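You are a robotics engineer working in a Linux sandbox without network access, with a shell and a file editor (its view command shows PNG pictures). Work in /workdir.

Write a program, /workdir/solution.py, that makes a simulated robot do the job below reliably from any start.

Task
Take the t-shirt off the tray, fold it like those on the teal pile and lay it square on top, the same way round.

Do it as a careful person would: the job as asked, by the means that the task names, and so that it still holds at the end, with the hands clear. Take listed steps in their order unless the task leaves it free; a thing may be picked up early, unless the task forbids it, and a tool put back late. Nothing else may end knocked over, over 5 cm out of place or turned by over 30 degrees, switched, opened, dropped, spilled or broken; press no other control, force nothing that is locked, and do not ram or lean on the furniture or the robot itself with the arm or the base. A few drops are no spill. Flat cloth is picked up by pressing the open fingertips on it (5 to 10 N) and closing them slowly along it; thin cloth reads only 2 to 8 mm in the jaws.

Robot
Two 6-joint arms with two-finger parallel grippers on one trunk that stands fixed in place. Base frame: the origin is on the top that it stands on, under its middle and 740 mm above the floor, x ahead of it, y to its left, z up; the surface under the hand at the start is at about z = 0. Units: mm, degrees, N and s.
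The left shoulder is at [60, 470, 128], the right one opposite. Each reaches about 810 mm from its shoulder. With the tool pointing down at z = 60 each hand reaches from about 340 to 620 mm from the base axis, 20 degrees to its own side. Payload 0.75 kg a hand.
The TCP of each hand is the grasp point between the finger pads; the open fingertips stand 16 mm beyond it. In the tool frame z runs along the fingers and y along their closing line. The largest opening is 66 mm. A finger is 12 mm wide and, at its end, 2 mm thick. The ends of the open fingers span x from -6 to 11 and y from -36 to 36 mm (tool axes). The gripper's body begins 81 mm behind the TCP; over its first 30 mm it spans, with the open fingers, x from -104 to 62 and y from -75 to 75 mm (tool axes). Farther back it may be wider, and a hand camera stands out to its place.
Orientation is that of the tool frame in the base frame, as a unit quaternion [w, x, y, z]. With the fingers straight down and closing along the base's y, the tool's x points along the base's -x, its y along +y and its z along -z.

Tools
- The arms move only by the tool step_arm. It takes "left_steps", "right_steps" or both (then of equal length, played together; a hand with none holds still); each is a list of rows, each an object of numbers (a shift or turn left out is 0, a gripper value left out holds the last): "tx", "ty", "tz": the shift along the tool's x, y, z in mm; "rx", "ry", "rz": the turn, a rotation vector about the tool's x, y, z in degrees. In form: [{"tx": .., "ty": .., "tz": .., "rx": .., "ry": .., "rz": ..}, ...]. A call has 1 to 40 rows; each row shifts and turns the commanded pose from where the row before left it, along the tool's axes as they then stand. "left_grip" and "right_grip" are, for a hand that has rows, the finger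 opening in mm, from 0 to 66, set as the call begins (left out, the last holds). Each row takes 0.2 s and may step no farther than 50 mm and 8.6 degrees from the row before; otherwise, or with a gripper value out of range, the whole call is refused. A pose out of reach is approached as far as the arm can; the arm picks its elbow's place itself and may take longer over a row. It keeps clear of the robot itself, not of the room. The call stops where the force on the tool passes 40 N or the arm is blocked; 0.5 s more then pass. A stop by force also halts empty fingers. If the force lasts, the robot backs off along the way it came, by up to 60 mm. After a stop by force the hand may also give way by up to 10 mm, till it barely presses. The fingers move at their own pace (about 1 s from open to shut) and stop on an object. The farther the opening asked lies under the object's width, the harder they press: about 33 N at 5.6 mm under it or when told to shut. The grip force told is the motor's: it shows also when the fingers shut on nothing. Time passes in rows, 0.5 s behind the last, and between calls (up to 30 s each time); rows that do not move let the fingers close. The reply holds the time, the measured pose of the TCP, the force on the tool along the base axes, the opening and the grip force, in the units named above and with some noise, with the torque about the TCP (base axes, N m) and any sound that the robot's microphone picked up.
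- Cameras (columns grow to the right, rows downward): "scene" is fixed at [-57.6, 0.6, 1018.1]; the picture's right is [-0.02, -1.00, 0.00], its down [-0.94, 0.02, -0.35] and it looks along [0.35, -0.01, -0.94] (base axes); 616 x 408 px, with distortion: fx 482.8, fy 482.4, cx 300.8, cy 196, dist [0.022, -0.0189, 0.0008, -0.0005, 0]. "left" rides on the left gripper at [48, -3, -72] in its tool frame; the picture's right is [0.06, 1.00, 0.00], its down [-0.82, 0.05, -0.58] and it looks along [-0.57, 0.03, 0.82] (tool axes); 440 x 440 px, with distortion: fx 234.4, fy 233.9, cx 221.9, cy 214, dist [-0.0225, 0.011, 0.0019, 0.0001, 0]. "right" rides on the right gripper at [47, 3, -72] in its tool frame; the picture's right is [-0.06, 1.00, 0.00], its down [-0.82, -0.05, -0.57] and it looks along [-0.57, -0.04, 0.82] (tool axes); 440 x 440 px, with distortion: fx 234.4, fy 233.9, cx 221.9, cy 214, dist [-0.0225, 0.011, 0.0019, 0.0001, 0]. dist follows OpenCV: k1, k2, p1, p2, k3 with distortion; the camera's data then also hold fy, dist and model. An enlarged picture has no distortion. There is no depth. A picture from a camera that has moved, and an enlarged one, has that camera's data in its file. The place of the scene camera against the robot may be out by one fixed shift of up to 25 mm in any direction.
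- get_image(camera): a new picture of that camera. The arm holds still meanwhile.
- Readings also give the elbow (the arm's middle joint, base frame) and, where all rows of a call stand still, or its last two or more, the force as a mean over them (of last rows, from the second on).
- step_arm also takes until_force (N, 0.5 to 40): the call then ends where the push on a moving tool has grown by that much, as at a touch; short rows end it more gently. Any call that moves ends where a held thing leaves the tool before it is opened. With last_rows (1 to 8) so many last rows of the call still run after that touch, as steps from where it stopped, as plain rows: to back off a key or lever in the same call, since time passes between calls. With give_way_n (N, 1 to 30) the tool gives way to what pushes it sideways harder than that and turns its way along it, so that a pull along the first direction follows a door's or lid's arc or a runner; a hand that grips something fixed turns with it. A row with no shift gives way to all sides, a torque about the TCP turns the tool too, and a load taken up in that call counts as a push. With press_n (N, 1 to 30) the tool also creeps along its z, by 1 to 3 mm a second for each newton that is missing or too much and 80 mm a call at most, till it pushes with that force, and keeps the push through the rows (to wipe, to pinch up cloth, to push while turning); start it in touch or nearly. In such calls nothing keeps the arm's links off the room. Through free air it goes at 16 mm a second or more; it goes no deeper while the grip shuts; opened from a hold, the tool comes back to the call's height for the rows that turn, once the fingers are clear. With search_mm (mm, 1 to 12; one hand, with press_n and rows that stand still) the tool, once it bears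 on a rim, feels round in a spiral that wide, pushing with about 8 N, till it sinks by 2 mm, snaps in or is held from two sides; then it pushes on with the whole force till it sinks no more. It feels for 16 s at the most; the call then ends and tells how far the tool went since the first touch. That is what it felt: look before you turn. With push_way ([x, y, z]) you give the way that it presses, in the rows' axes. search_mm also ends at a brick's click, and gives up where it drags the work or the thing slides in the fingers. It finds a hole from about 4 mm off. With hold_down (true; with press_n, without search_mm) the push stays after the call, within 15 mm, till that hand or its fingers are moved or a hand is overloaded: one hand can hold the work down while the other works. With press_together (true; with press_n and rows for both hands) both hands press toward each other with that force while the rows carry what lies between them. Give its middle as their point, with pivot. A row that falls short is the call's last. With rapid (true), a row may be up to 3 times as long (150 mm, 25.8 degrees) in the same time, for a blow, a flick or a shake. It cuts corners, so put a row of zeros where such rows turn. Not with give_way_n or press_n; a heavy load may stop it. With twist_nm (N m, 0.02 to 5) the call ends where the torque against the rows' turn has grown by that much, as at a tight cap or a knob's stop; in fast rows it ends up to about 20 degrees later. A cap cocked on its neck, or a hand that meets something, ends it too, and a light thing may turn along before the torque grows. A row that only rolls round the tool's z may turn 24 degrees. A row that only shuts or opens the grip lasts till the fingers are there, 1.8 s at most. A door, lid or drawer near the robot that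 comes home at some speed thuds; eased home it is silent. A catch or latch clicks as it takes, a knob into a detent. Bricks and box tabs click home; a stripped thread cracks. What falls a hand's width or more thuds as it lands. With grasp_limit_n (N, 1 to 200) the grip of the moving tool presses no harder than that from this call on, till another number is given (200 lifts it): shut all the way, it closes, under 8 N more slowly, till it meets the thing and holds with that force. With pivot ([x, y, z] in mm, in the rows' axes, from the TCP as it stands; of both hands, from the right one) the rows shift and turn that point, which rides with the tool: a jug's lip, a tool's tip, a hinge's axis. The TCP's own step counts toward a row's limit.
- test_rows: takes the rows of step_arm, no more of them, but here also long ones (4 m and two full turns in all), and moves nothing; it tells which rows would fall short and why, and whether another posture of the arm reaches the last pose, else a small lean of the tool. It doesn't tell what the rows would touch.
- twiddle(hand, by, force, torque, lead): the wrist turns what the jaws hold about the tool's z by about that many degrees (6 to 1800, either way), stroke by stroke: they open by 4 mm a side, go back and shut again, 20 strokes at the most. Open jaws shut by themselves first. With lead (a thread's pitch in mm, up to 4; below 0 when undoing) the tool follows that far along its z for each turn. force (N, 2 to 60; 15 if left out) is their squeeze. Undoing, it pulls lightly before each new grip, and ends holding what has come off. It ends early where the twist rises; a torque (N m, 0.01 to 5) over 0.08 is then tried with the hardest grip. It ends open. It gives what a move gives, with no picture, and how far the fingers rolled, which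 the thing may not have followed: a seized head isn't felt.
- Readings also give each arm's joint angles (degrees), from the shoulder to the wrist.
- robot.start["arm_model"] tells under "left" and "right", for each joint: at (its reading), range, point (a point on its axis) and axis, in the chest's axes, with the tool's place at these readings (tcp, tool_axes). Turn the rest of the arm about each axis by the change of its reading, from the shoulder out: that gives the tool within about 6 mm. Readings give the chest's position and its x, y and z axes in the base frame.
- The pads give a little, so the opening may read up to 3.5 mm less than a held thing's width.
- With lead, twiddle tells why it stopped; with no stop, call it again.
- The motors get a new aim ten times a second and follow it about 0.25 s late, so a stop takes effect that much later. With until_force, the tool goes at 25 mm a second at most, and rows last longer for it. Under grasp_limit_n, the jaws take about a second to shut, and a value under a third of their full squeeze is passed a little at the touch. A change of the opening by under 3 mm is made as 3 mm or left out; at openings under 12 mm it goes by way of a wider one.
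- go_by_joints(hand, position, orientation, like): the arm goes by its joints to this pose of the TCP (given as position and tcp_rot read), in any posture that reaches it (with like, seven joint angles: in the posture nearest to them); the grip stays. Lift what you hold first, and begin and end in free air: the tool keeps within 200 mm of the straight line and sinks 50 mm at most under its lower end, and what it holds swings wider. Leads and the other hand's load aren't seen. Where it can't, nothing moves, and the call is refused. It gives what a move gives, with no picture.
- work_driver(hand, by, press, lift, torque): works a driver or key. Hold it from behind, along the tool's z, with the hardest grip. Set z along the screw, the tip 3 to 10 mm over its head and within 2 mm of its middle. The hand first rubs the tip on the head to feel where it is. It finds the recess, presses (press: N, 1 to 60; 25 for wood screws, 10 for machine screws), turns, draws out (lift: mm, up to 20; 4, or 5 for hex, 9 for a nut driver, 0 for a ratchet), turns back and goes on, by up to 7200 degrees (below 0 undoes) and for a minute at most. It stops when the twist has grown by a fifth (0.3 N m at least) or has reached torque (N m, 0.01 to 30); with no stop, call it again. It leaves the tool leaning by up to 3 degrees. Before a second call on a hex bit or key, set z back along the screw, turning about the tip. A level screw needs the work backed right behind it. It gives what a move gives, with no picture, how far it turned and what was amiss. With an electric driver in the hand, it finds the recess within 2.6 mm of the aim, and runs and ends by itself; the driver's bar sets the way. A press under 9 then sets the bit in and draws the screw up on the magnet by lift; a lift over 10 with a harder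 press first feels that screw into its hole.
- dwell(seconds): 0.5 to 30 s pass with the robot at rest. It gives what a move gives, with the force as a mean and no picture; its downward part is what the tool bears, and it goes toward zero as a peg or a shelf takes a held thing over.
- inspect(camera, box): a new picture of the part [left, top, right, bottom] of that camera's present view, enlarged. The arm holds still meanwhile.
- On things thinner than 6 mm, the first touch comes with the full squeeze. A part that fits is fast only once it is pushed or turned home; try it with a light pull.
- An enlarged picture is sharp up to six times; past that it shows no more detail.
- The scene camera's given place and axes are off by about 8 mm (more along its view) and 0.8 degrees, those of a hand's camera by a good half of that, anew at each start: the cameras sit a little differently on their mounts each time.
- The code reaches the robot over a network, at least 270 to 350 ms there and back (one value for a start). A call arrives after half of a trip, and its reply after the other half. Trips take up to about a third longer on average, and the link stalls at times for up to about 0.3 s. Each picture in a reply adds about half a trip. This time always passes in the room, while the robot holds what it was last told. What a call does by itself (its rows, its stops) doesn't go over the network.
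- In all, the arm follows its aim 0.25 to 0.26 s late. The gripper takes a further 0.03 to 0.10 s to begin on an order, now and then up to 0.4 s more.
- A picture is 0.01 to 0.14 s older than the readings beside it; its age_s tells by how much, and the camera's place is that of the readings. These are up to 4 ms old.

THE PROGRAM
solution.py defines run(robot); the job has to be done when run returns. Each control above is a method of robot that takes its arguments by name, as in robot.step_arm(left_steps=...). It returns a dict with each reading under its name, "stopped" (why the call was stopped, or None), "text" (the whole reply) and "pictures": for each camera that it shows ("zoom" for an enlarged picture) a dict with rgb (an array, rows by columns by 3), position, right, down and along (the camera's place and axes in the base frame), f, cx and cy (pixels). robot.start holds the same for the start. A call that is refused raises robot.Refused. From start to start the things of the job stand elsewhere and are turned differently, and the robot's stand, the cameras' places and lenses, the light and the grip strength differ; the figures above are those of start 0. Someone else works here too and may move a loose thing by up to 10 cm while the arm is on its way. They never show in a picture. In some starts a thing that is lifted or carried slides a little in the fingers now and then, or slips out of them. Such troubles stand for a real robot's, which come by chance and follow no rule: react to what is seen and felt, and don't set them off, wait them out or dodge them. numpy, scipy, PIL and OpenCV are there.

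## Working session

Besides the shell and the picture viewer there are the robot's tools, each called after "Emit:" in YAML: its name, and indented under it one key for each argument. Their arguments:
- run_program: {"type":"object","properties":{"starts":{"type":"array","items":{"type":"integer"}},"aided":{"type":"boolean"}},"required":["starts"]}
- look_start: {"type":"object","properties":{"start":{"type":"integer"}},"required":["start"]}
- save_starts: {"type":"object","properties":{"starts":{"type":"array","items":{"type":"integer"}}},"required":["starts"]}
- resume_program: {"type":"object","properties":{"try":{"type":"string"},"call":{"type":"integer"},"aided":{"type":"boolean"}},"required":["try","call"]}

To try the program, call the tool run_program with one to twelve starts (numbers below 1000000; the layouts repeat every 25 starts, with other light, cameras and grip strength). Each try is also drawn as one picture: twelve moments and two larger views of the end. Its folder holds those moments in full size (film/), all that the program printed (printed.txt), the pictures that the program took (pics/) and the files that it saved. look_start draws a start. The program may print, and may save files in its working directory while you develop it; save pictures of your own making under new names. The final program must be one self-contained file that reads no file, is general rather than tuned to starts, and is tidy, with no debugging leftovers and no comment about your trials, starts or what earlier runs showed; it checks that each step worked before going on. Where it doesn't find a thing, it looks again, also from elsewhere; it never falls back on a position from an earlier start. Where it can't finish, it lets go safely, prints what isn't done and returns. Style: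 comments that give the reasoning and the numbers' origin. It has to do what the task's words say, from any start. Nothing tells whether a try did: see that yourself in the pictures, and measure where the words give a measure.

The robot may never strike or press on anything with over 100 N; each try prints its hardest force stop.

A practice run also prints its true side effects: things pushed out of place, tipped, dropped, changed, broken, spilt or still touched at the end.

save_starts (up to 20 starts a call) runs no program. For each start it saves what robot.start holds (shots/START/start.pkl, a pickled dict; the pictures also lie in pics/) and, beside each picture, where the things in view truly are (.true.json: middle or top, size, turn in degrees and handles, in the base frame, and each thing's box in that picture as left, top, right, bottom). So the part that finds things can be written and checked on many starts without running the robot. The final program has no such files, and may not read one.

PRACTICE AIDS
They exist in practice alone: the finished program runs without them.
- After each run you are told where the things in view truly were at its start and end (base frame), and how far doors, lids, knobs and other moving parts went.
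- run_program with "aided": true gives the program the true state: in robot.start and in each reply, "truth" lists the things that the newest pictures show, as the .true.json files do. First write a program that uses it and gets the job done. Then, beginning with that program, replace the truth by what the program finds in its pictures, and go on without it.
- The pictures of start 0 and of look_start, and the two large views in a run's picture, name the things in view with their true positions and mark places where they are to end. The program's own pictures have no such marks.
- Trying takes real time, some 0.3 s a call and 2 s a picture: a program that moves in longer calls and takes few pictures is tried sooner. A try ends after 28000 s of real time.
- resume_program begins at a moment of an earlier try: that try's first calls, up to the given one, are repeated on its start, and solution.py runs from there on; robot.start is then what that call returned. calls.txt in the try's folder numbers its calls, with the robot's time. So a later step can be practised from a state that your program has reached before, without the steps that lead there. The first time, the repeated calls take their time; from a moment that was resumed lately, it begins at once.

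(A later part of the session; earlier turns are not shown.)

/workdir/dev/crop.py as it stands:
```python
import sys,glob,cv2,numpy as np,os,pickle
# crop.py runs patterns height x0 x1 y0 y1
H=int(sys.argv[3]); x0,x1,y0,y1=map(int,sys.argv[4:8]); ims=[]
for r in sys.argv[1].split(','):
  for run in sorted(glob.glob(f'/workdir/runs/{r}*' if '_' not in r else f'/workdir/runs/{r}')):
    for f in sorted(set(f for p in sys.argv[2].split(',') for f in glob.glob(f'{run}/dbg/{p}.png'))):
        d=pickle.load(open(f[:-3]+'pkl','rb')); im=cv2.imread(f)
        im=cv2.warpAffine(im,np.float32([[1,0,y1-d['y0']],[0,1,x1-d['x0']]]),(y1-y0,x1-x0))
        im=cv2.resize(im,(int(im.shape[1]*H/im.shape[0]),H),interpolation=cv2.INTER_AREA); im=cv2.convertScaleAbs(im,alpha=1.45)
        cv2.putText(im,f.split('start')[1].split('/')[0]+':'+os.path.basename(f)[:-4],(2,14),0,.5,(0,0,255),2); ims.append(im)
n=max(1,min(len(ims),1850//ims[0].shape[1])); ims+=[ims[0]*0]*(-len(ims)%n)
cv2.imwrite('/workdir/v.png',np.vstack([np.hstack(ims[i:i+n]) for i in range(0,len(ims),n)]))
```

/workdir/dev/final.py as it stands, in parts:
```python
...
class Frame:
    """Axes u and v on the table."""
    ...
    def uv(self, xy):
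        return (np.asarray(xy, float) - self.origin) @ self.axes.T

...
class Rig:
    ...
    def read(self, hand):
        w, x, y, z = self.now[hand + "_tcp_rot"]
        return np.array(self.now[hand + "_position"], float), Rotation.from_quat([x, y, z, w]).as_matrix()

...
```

```bash
cd /workdir; grep RES runs/042_*/log.txt | sed -E 's/runs.042_start([0-9]+).log.txt:\[[^]]*\] RES (.*)/\2 @\1/' | sort | tr -s ' ' | sed -E 's/\.0\b//g' | cut -c1-150
```

```text
A -1 ok z0 1.9 end [305.7 313.3 1.7] [-4.8 4.1 1.4] miss [-5. 5.] [([311, 192], 91), ([301, 195], 91)] @164
A -1 ok z0 11 end [311.8 314. 2.4] [-6.4 5.4 2.3] miss [6.3 4.8] [([320, 198], 94), ([309, 198], 94)] @167
A -1 ok z0 11.1 end [317.5 315.4 3.6] [-6.4 5.6 4.7] miss [-10.9 19.7] [([312, 198], 91), ([300, 201], 92)] @82
A -1 ok z0 2.3 end [311. 314.2 3.5] [-5.8 4.9 2. ] miss [-0.7 5. ] [([316, 200], 92), ([308, 203], 91)] @153
A -1 ok z0 3.2 end [305.6 312.9 5.8] [-5.1 4. 2. ] miss [-1.9 7.2] [([311, 202], 89), ([306, 207], 89)] @87
A -1 ok z0 3.8 end [314.7 314.9 3.1] [-6.6 5.5 4.6] miss [-7.9 6.5] [([314, 202], 91), ([301, 205], 91)] @83
A -1 ok z0 4.6 end [310.4 315.3 2.9] [-5.7 4.4 2.1] miss [-4.1 5.6] [([311, 203], 91), ([303, 206], 91)] @161
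A -1 ok z0 5.9 end [317.3 313.5 3.1] [-4.7 4.1 1.9] miss [-1.4 4.5] [([313, 197], 90), ([306, 201], 91)] @66
A -1 ok z0 8.4 end [309.7 314.6 3.8] [-3.6 4.2 1.9] miss [2.8 8.5] [([319, 205], 91), ([309, 208], 91)] @1
A -1 ok z0 8.6 end [309.6 313.8 3.8] [-5.8 3.6 1.9] miss [-7.6 1. ] [([311, 197], 91), ([301, 199], 92)] @157
A -1 ok z0 8.7 end [305.1 314. 5.3] [-5.3 4.3 1.8] miss [6.3 6. ] [([324, 197], 96), ([311, 198], 94)] @171
A -1 ok z0 9.3 end [314.5 313.4 4.2] [-6.4 6.8 5.5] miss [9.4 7.1] [([326, 197], 97), ([313, 196], 96)] @163
A 1 ok z0 0.1 end [309.8 471. 4.9] [ 6.4 -2. -2.7] miss [-16. 1.5] [([302, 585], 91), ([297, 582], 90)] @1
A 1 ok z0 0.8 end [310.8 465.6 4.5] [ 3.2 -3.7 0.7] miss [-11.2 -6.4] [([307, 576], 89), ([302, 574], 89)] @161
A 1 ok z0 0.9 end [307.6 471.5 3.9] [ 7. -3.5 -1.3] miss [-20.1 0.6] [([296, 585], 91), ([293, 582], 91)] @87
A 1 ok z0 1.3 end [304.7 472.8 3.3] [ 6. -1.6 -2.8] miss [-7.7 -7.4] [([313, 576], 89), ([305, 573], 89)] @164
A 1 ok z0 1.3 end [320.5 468.8 6.7] [ 7.1 -4.2 1.2] miss [-1.7 -1.2] [([318, 581], 87), ([308, 578], 89)] @83
A 1 ok z0 1.8 end [309.8 479.4 1.9] [ 7.4 -2.5 -1.1] miss [-4.3 7.9] [([314, 588], 88), ([306, 585], 89)] @157
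A 1 ok z0 2.3 end [308.6 475.7 4.1] [ 6.6 -4.3 -0.1] miss [-18.7 3. ] [([298, 585], 91), ([290, 581], 91)] @153
A 1 ok z0 2.9 end [305.4 472. 5.1] [ 6.6 -3.8 -0.7] miss [-23.9 -6.1] [([296, 578], 96), ([283, 569], 96)] @171
A 1 ok z0 3.1 end [314.6 470.9 5.8] [ 5.3 -5.4 3.7] miss [-5.7 -4.4] [([312, 579], 90), ([307, 576], 90)] @66
A 1 ok z0 3.1 end [317.6 470.4 5.4] [ 7.8 -2. 1.1] miss [-10.3 -2.7] [([308, 579], 87), ([301, 576], 89)] @82
A 1 ok z0 4 end [308.6 472.4 5. ] [ 7. -2.7 -0.5] miss [-29.9 -6.7] [([291, 577], 93), ([280, 571], 93)] @167
A 1 ok z0 5.5 end [314.8 468.7 5.9] [ 6.7 -2.9 1.3] miss [-26.5 -9.3] [([294, 575], 94), ([280, 568], 94)] @163
B -1 ok z0 10 end [309.5 314. 4.4] [-4.2 4.5 1. ] miss [-3.8 0.5] [([312, 198], 91), ([304, 204], 91)] @161
B -1 ok z0 10.3 end [307.1 314.7 4.9] [-6.5 6.8 2.8] miss [2. 4.] [([316, 201], 93), ([310, 205], 93)] @87
B -1 ok z0 2.1 end [313. 313.8 5.2] [-5.3 4.2 0. ] miss [-1.1 -3. ] [([318, 192], 91), ([310, 199], 90)] @157
B -1 ok z0 5.8 end [320.1 315.8 5. ] [-5.7 4.7 1.4] miss [-3. 7.] [([319, 194], 91), ([311, 202], 90)] @82
B -1 ok z0 6.6 end [315.9 315.7 6.6] [-6.3 5.7 2.1] miss [6.4 6.5] [([324, 195], 95), ([312, 201], 92)] @163
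B -1 ok z0 6.8 end [306.9 313.3 5.5] [-5.2 3.8 0.8] miss [14. 4.5] [([334, 194], 100), ([318, 195], 99)] @171
B -1 ok z0 6.8 end [309. 314. 4.2] [-5.6 4.5 -0.3] miss [ 0.7 -0.5] [([319, 188], 92), ([306, 193], 91)] @164
B -1 ok z0 8 end [317.3 314.7 5.2] [-4.9 4.7 2.6] miss [-1.9 0.5] [([314, 194], 92), ([306, 200], 91)] @66
B -1 ok z0 9.4 end [315.4 315.7 4.3] [-5.2 5.3 3.5] miss [14.1 2.1] [([330, 195], 98), ([317, 196], 98)] @167
B -1 ok z0 9.6 end [309.3 313.9 4.8] [-4.9 4.1 -0.7] miss [-1.9 6. ] [([313, 200], 89), ([308, 209], 88)] @1
B -1 ok z0 9.6 end [313.4 314.5 5.1] [-5.5 4.6 -0.1] miss [11.1 3. ] [([329, 196], 95), ([317, 200], 95)] @153
B -1 ok z0 9.7 end [315.8 314.5 4.9] [-5.4 5.1 1.3] miss [-1.9 2.5] [([320, 197], 91), ([306, 204], 91)] @83
B 1 ok z0 -0.1 end [310.6 478. 0.8] [ 6.5 -4.2 4.6] miss [-7.9 10.2] [([313, 594], 91), ([302, 587], 91)] @157
B 1 ok z0 -0.3 end [312.1 469.7 1.8] [ 5.9 -2.4 -2.1] miss [-13.5 3.9] [([306, 588], 89), ([302, 584], 89)] @1
B 1 ok z0 -0.4 end [306.2 470.6 -1.3] [ 7.3 -1.6 -1.5] miss [-3. -2.] [([321, 582], 90), ([306, 575], 90)] @164
B 1 ok z0 -0.5 end [311.3 462.7 0.1] [ 5.6 -5.7 2.5] miss [-10.5 -3.6] [([309, 581], 89), ([302, 575], 89)] @161
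B 1 ok z0 0.2 end [308.6 469.1 2. ] [ 7. -2.7 -0.3] miss [-10.4 2.2] [([307, 587], 91), ([302, 582], 90)] @87
B 1 ok z0 0.3 end [321.5 468.4 2.2] [ 6.6 -3.6 2.8] miss [-4.4 1.3] [([318, 587], 90), ([305, 580], 90)] @83
B 1 ok z0 1.3 end [309.7 475.7 0.9] [ 7. -1.8 -1.3] miss [-20.4 6.7] [([299, 592], 93), ([287, 582], 93)] @153
B 1 ok z0 1.3 end [316.6 470.4 1.5] [ 6.6 -1.7 -0.3] miss [-3.2 1.6] [([316, 586], 89), ([308, 579], 90)] @66
B 1 ok z0 1.8 end [304.1 472. 1.9] [ 6.7 -1.8 -1.8] miss [-22.7 -0.1] [([299, 586], 96), ([281, 572], 97)] @171
B 1 ok z0 1.8 end [318.7 468.1 2. ] [ 7.2 -2. -1.4] miss [-1. -2.2] [([319, 582], 89), ([309, 576], 89)] @82
B 1 ok z0 2.6 end [309.8 472.7 0.9] [ 6.7 -1.8 -1.9] miss [-16.8 1.1] [([305, 587], 94), ([290, 576], 94)] @167
B 1 ok z0 4.2 end [315.9 469.5 2.5] [ 7.7 -1.8 -0.2] miss [-12.8 -1.3] [([307, 584], 94), ([294, 575], 93)] @163
C -1 ok z0 10.3 end [305.1 314.6 6.4] [-5.5 4.9 0.5] miss [2. 6.5] [([315, 201], 91), ([310, 207], 91)] @87
C -1 ok z0 10.9 end [306.3 313.5 9.7] [-5.3 5.4 1.3] miss [13.1 8.1] [([333, 195], 98), ([315, 195], 99)] @171
C -1 ok z0 11.5 end [315.9 313.2 10.3] [-6.5 4.9 -0.2] miss [9.4 5.3] [([325, 195], 95), ([313, 196], 95)] @163
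C -1 ok z0 4.8 end [313.2 315.7 3.5] [-5. 8.1 8. ] miss [4. 5.5] [([320, 202], 92), ([313, 209], 91)] @1
C -1 ok z0 6.5 end [305.8 314.5 2.1] [-5.1 6.9 6.5] miss [-3. 0.3] [([312, 187], 90), ([305, 194], 90)] @164
C -1 ok z0 6.5 end [312.5 315.5 5.2] [-6.4 4.2 -0.5] miss [-2.9 1.4] [([319, 197], 92), ([310, 206], 90)] @83
C -1 ok z0 6.6 end [313.4 314.6 3.6] [-5.4 5.5 1.7] miss [ 2.3 -2.8] [([321, 192], 92), ([309, 197], 92)] @157
C -1 ok z0 6.8 end [313.2 314. 4.2] [-6.7 4.2 1.4] miss [ 6.5 -1. ] [([323, 192], 93), ([312, 198], 91)] @167
C -1 ok z0 7.3 end [311. 314.2 7.4] [-4.8 4.7 1.1] miss [-2.5 1.4] [([312, 199], 89), ([307, 205], 89)] @161
C -1 ok z0 8 end [316.3 312.8 7.4] [-5.3 4. 1. ] miss [-2.9 0. ] [([315, 193], 91), ([304, 198], 91)] @66
C -1 ok z0 8.1 end [319.1 312.8 6.4] [-5.4 5.4 -0.4] miss [-7.9 15.2] [([319, 192], 90), ([307, 198], 91)] @82
C -1 ok z0 9.4 end [314.1 313.1 7.7] [-5.7 3.6 -0.4] miss [11.6 2.8] [([331, 196], 95), ([316, 197], 96)] @153
C 1 ok z0 -0 end [313.7 470.9 1.3] [ 1.9 -16. 16.9] miss [-8.6 5.2] [([312, 590], 92), ([300, 580], 92)] @157
C 1 ok z0 -0 end [314. 464.1 0.9] [ 2.2 -11.9 11.8] miss [-14.1 -1.1] [([306, 585], 88), ([300, 580], 88)] @1
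C 1 ok z0 -0 end [321.6 467.2 2.1] [ 3.5 -1.2 -0.3] miss [-0.5 0.5] [([322, 586], 90), ([309, 579], 90)] @83
C 1 ok z0 -0.4 end [311.7 461.9 0.1] [ 6.1 -5.9 3.5] miss [-8.1 -4.8] [([311, 580], 89), ([306, 575], 89)] @161
C 1 ok z0 -0.5 end [311.1 462.6 -0.7] [ 6.8 -11.6 5.2] miss [-3.8 -9. ] [([317, 575], 90), ([307, 569], 90)] @164
C 1 ok z0 0.3 end [311.4 466. 1.2] [ 3.5 -12.1 10.7] miss [-19.8 0.2] [([297, 585], 89), ([295, 580], 89)] @87
C 1 ok z0 1.5 end [317.1 461.9 1.6] [ 1. -14.8 17.9] miss [-4.4 -5.3] [([316, 581], 91), ([304, 573], 91)] @66
C 1 ok z0 1.6 end [316.1 469.5 0.1] [ 6.2 -10.4 12.9] miss [-10.6 2.1] [([310, 587], 92), ([296, 578], 92)] @153
C 1 ok z0 1.8 end [320.9 460.2 1.7] [ 4.2 -13.7 14.4] miss [-4.5 -6.5] [([315, 577], 89), ([306, 571], 89)] @82
C 1 ok z0 2.2 end [310.3 466.2 1.1] [ 5.6 -9.9 8. ] miss [-35.3 -7.2] [([286, 579], 95), ([269, 566], 95)] @171
C 1 ok z0 2.8 end [308.1 474.1 1.5] [ 8.2 -0.4 -2. ] miss [-12. 3.1] [([307, 588], 93), ([295, 579], 93)] @167
C 1 ok z0 4.3 end [315.7 466.7 2.2] [ 7.6 -5. 3.3] miss [-20.7 -4.7] [([298, 581], 94), ([286, 571], 94)] @163
```

```bash
cd /workdir; cat > dev/t21.py <<'E'
import sys,glob,re,ast,numpy as np
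sys.path.insert(0,'/workdir/dev')
from final import *
num=lambda s:[float(x) for x in re.findall(r'-?\d+\.?\d*',s)]
for run in sorted(glob.glob('/workdir/runs/037_start*')+glob.glob('/workdir/runs/041_start*')):
    L=open(run+'/log.txt').read().split('\n'); f=None; out=None
    for i,l in enumerate(L):
        if ' laid ' in l: n=num(l.split('laid')[1]); f=Frame(n[:2],n[2])
        if ' strip ' in l: s=num(l.split('strip')[1])[:10]; k=i
        if ' packet ' in l and 'fill' in l:
            rows=[x for x in L[k:i] if ' l [' in x and ' r [' in x]
            P=[(num(x.split(' l ')[1])[:3],num(x.split(' r [')[1])[:3]) for x in rows]
            p=[q for q in P if q[0][0]>450][0]; top=(s[0]+s[1])/2; half=max((s[9]-s[8])/2-21,55)
            a,b=f.uv(p[0][:2]),f.uv(p[1][:2])
            out=f"{run[-12:]:12} top {top:5.1f} L u{a[0]:4.0f} err{a[1]-(top-half-9):5.0f} R u{b[0]:4.0f} err{b[1]-(top+half+9):5.0f}"
        if ' TS ' in l and out:
            m=re.match(r'.*? TS (\[.*\]) (\[\(.*\])$',l)
            t=ast.literal_eval(m[1])[0]; P=ast.literal_eval(m[2]); c,yaw=max(P,key=lambda p:p[0][2]); g=Frame(c[:2],yaw-90)
            H=g.uv(np.array(t['own_corners'])[:2,:2]); print(out,'hem-neck',round(H[:,1].mean()-g.uv(t['neck'][:2])[1]),'spread',round(np.ptp(H[:,1])))
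E
python3 dev/t21.py
```

```text
037_start161 top   3.0 L u  62 err    1 R u  63 err   -4 hem-neck 2 spread 115
037_start162 top  -2.5 L u  61 err    0 R u  60 err   -2 hem-neck -25 spread 118
037_start163 top   4.5 L u  52 err    5 R u  55 err    3 hem-neck -41 spread 111
037_start164 top   8.5 L u  72 err   -3 R u  59 err    1 hem-neck 29 spread 116
037_start165 top   3.5 L u  53 err    0 R u  50 err   -1 hem-neck 4 spread 132
037_start166 top  -1.5 L u  78 err   -0 R u  71 err   -4 hem-neck 3 spread 174
037_start167 top   2.5 L u  60 err    0 R u  60 err   -3 hem-neck 3 spread 110
037_start168 top  -0.5 L u  56 err   -0 R u  54 err    1 hem-neck -4 spread 131
037_start169 top   2.0 L u  63 err    4 R u  62 err   -5 hem-neck -29 spread 128
037_start170 top   5.5 L u  66 err    3 R u  57 err   -2 hem-neck -34 spread 128
037_start171 top   2.0 L u  59 err    5 R u  56 err   -1 hem-neck -15 spread 189
037_start171 top   2.5 L u  60 err    2 R u  57 err   -2 hem-neck 15 spread 184
s/041_start1 top   0.5 L u  62 err    2 R u  61 err   -1 hem-neck -17 spread 152
s/041_start1 top   2.5 L u  67 err   -0 R u  60 err   -1 hem-neck -21 spread 172
041_start160 top   4.0 L u  56 err    0 R u  56 err   -2 hem-neck -17 spread 134
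041_start163 top   6.0 L u  60 err    0 R u  54 err   -3 hem-neck 13 spread 137
041_start168 top   3.5 L u  55 err    3 R u  55 err   -0 hem-neck -20 spread 128
041_start171 top   6.0 L u  69 err    5 R u  60 err   -2 hem-neck -60 spread 136
/041_start60 top   5.5 L u  63 err    0 R u  58 err   -2 hem-neck -6 spread 85
/041_start66 top   5.5 L u  55 err   -3 R u  56 err   -4 hem-neck -35 spread 180
/041_start66 top   2.5 L u  68 err    0 R u  55 err   -5 hem-neck -31 spread 139
/041_start82 top   7.5 L u  63 err    2 R u  59 err   -6 hem-neck -19 spread 117
/041_start83 top   3.0 L u  65 err    1 R u  58 err   -0 hem-neck -22 spread 191
/041_start87 top   3.0 L u  66 err    0 R u  62 err    0 hem-neck -18 spread 132
```

```bash
cd /workdir; python3 dev/crop.py 041_start171,041_start66,041_start83,041_start1,037_start163,037_start171 '*held' 300 130 520 0 370
```

```text
(no output)
```

View /workdir/v.png

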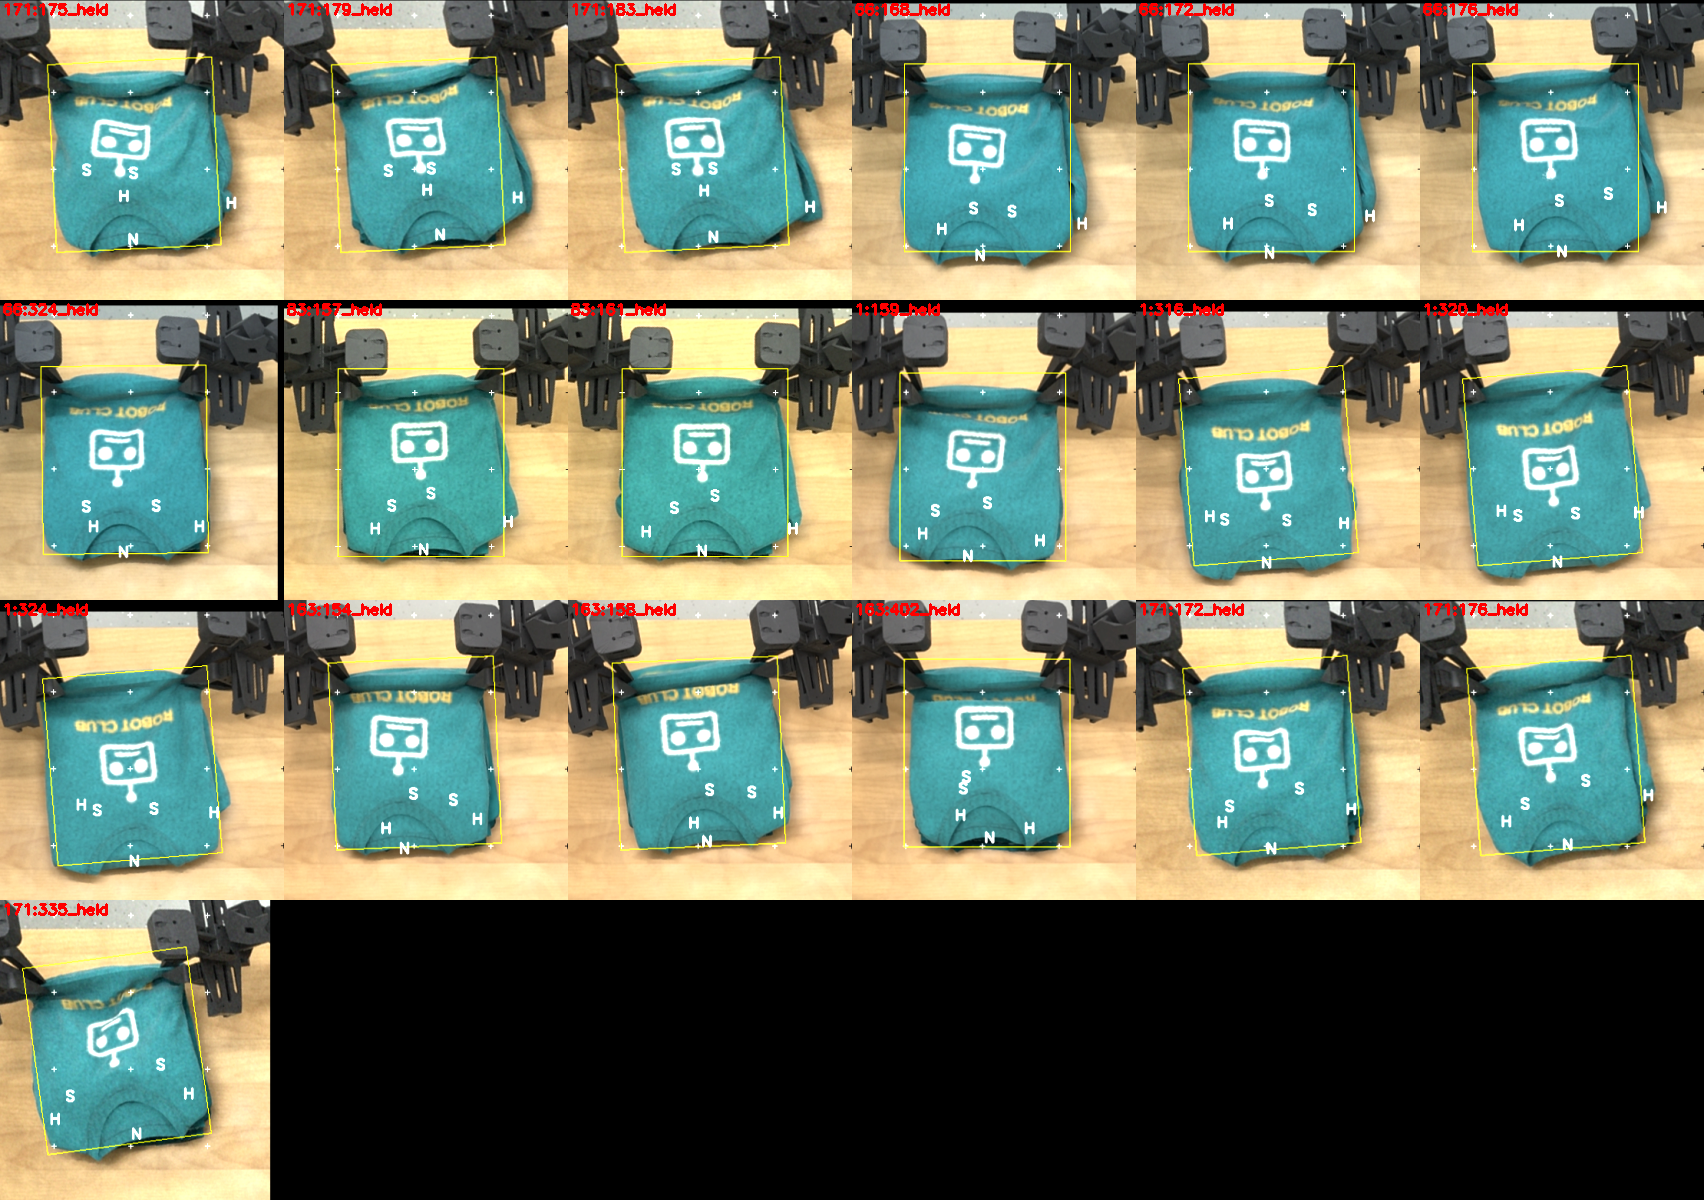

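```bash
cd /workdir; grep -hE 'flatten|diag|hem fit|laid|TROUBLE' runs/041_start160/log.txt | cut -c1-150; python3 dev/crop.py 041_start160,041_start25 '*state,*diag' 230 -20 620 -400 470
```

```text
[53 100s 431r] flatten [] 45707 print 766
[53 100s 431r] hem fit 0.38 -113
[64 142s 827r] diag left diagonal
[71 167s 1079r] diag left sleeves
[89 216s 1440r] flatten ['sleeves'] 59809 print 0
[89 216s 1440r] hem fit 0.51 119
[100 252s 1743r] diag right hem
[113 290s 2111r] flatten ['sleeves', 'hem'] 121871 print 3662
[113 290s 2111r] hem fit 0.43 -29
[124 331s 2480r] diag left sleeves
[142 372s 2680r] flatten ['sleeves', 'hem', 'sleeves'] 132673 print 1650
[142 372s 2680r] hem fit 0.8 179
[153 414s 2941r] diag right sleeves
[171 456s 3106r] flatten ['sleeves', 'hem', 'sleeves', 'sleeves'] 113026 print 4183
[171 456s 3106r] hem fit 0.45 -170
[182 497s 3303r] diag right hem
[202 546s 3502r] flatten ['sleeves', 'hem', 'sleeves', 'sleeves', 'hem'] 161935 print 0
[202 546s 3503r] laid [533.4 -30. ] -173.7 [446.6 456.6 461. ] 330 222 7
[219 589s 3622r] flatten ['sleeves', 'hem', 'sleeves', 'sleeves', 'hem', 'sleeves'] 138232 print 0
[219 589s 3622r] hem fit 0.96 -179
[239 641s 3778r] flatten ['sleeves', 'hem', 'sleeves', 'sleeves', 'hem', 'sleeves', 'hem'] 167883 print 0
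[239 641s 3779r] laid [555.3 -52.7] 180.0 [481.3 476.3 481.3] 351 224 1
```

View /workdir/v.png

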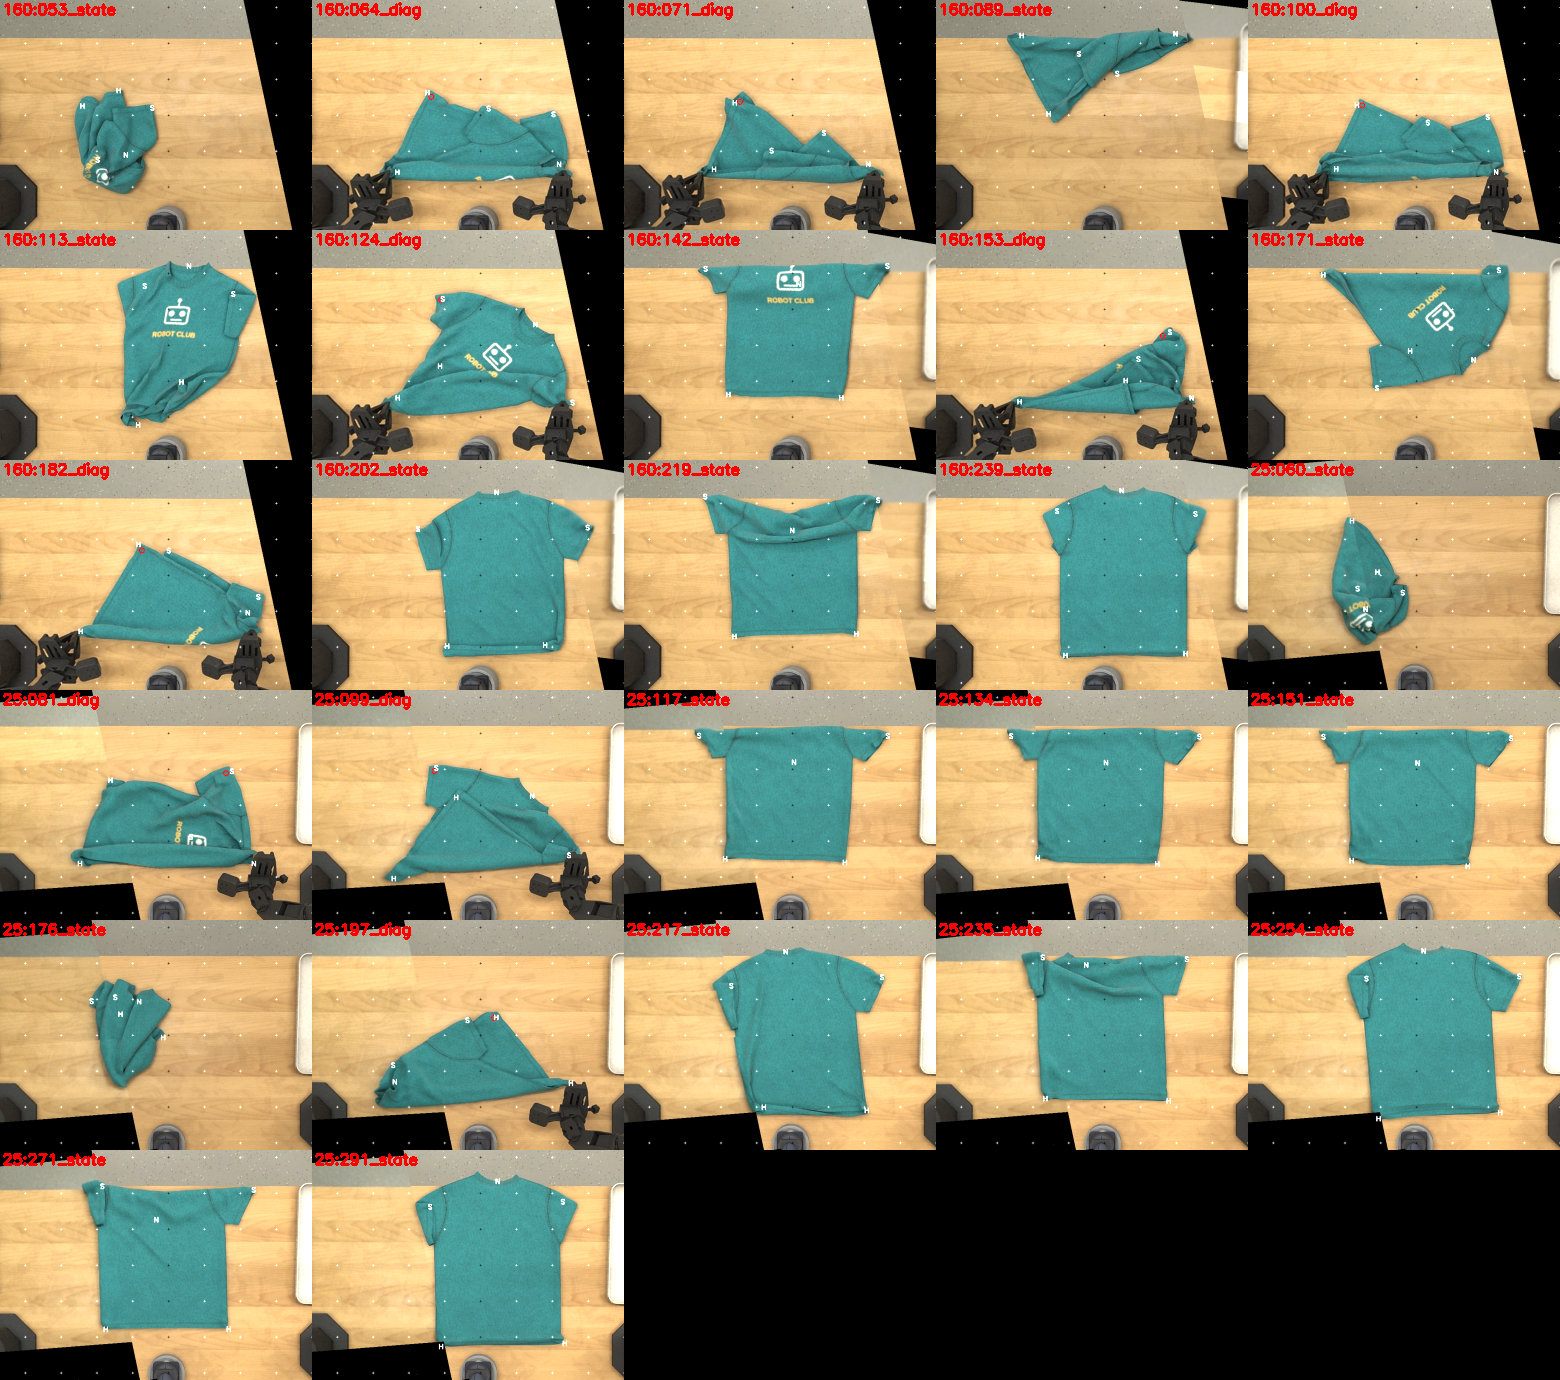

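```bash
cd /workdir; grep -B4 'nothing in the fingers' runs/041_start25/log.txt runs/041_start1/log.txt | cut -d/ -f3- | cut -c1-190; grep -E 'corner|sleeve [lr]' runs/041_start25/log.txt
```

```text
log.txt-[117 266s 1439r] hem fit 0.85 178
log.txt-[118 271s 1445r]    l [166.9 173.4  15.4] F[ 0.9 -1.2  3.8] g36.1/0 r [ 159.4 -138.    16.5] F[0.1 1.9 2.8] g36.3/0
log.txt-[119 273s 1460r]    l [166.8 169.8   3.8] F[1.9 2.2 9.4] g36.1/0 r [ 161.  -135.3   10.7] F[0.5 1.1 9.7] g36.3/0
log.txt-[120 280s 1518r]    l [167.2 168.9   3.9] F[0.5 0.8 8.5] g2.2/33 r [ 161.6 -136.    10.8] F[ 1.  -1.1  8.9] g0.0/9
log.txt:[120 280s 1518r] TROUBLE spread_out there is nothing in the fingers
--
log.txt-[134 307s 1598r] hem fit 0.83 179
log.txt-[135 312s 1605r]    l [164.2 175.4  13.9] F[ 1.3 -1.   4.3] g36.1/0 r [ 151.2 -134.    14.1] F[0.9 1.8 4.3] g36.1/0
log.txt-[136 315s 1625r]    l [164.3 171.5   3.6] F[ 0.2  2.6 11.5] g35.9/0 r [ 152.3 -132.2   11.2] F[0.7 0.2 6.4] g35.9/0
log.txt-[137 319s 1662r]    l [164.6 170.4   4. ] F[ 2.3 -1.5 10. ] g2.2/33 r [ 153.1 -132.2   10.9] F[-0.6 -2.1  8.8] g0.0/26
log.txt:[137 319s 1662r] TROUBLE spread_out there is nothing in the fingers
--
log.txt-[344 803s 3740r] corner right [458.9 160.9] [470.  14.]
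log.txt-[345 807s 3743r]    r [ 103.4 -211.8   18.6] F[-0.7  2.2  2.5] g35.6/0
log.txt-[346 810s 3754r]    r [ 103.7 -211.     9. ] F[-0.9 -1.2 15.1] g35.2/0
log.txt-[347 813s 3770r]    r [ 104.  -212.     7.7] F[-0.6  1.3  4.4] g0.0/24
log.txt:[347 813s 3770r] TROUBLE fold_corner there is nothing in the fingers
--
log.txt-[350 818s 3789r] corner right [452.1 160. ] [468.  14.]
log.txt-[351 823s 3791r]    r [ 108.9 -211.8   17.6] F[-0.1  1.3  3.6] g36.1/0
log.txt-[352 825s 3799r]    r [ 109.9 -210.8    8.8] F[-1.   0.9 13.2] g35.6/0
log.txt-[353 828s 3812r]    r [ 109.8 -212.4    7.4] F[0.3 1.8 5.7] g0.0/26
log.txt:[353 828s 3812r] TROUBLE fold_corner there is nothing in the fingers
--
log.txt-[240 619s 3525r] sleeve left [ 95.6 211. ]
log.txt-[241 624s 3529r]    l [462.5 156.5   7.7] F[ 1.3 -0.7  3.4] g35.6/0
log.txt-[242 627s 3541r]    l [463.6 155.6   4.4] F[-0.7  2.2  8.2] g35.6/0
log.txt-[243 630s 3557r]    l [462.4 153.7   3.8] F[-2.5  1.7  8. ] g0.0/22
log.txt:[243 630s 3557r] TROUBLE fold_sleeve there is nothing in the fingers
[300 713s 3432r] sleeve left [105.6 211.2]
[322 756s 3547r] corner left [436.9 159.9] [461.9  14. ]
[333 780s 3619r] sleeve right [105. 212.]
[344 803s 3740r] corner right [458.9 160.9] [470.  14.]
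[347 813s 3770r] TROUBLE fold_corner there is nothing in the fingers
[350 818s 3789r] corner right [452.1 160. ] [468.  14.]
[353 828s 3812r] TROUBLE fold_corner there is nothing in the fingers
[356 833s 3827r] corner right [446.1 156.1] [467.9  14. ]
```

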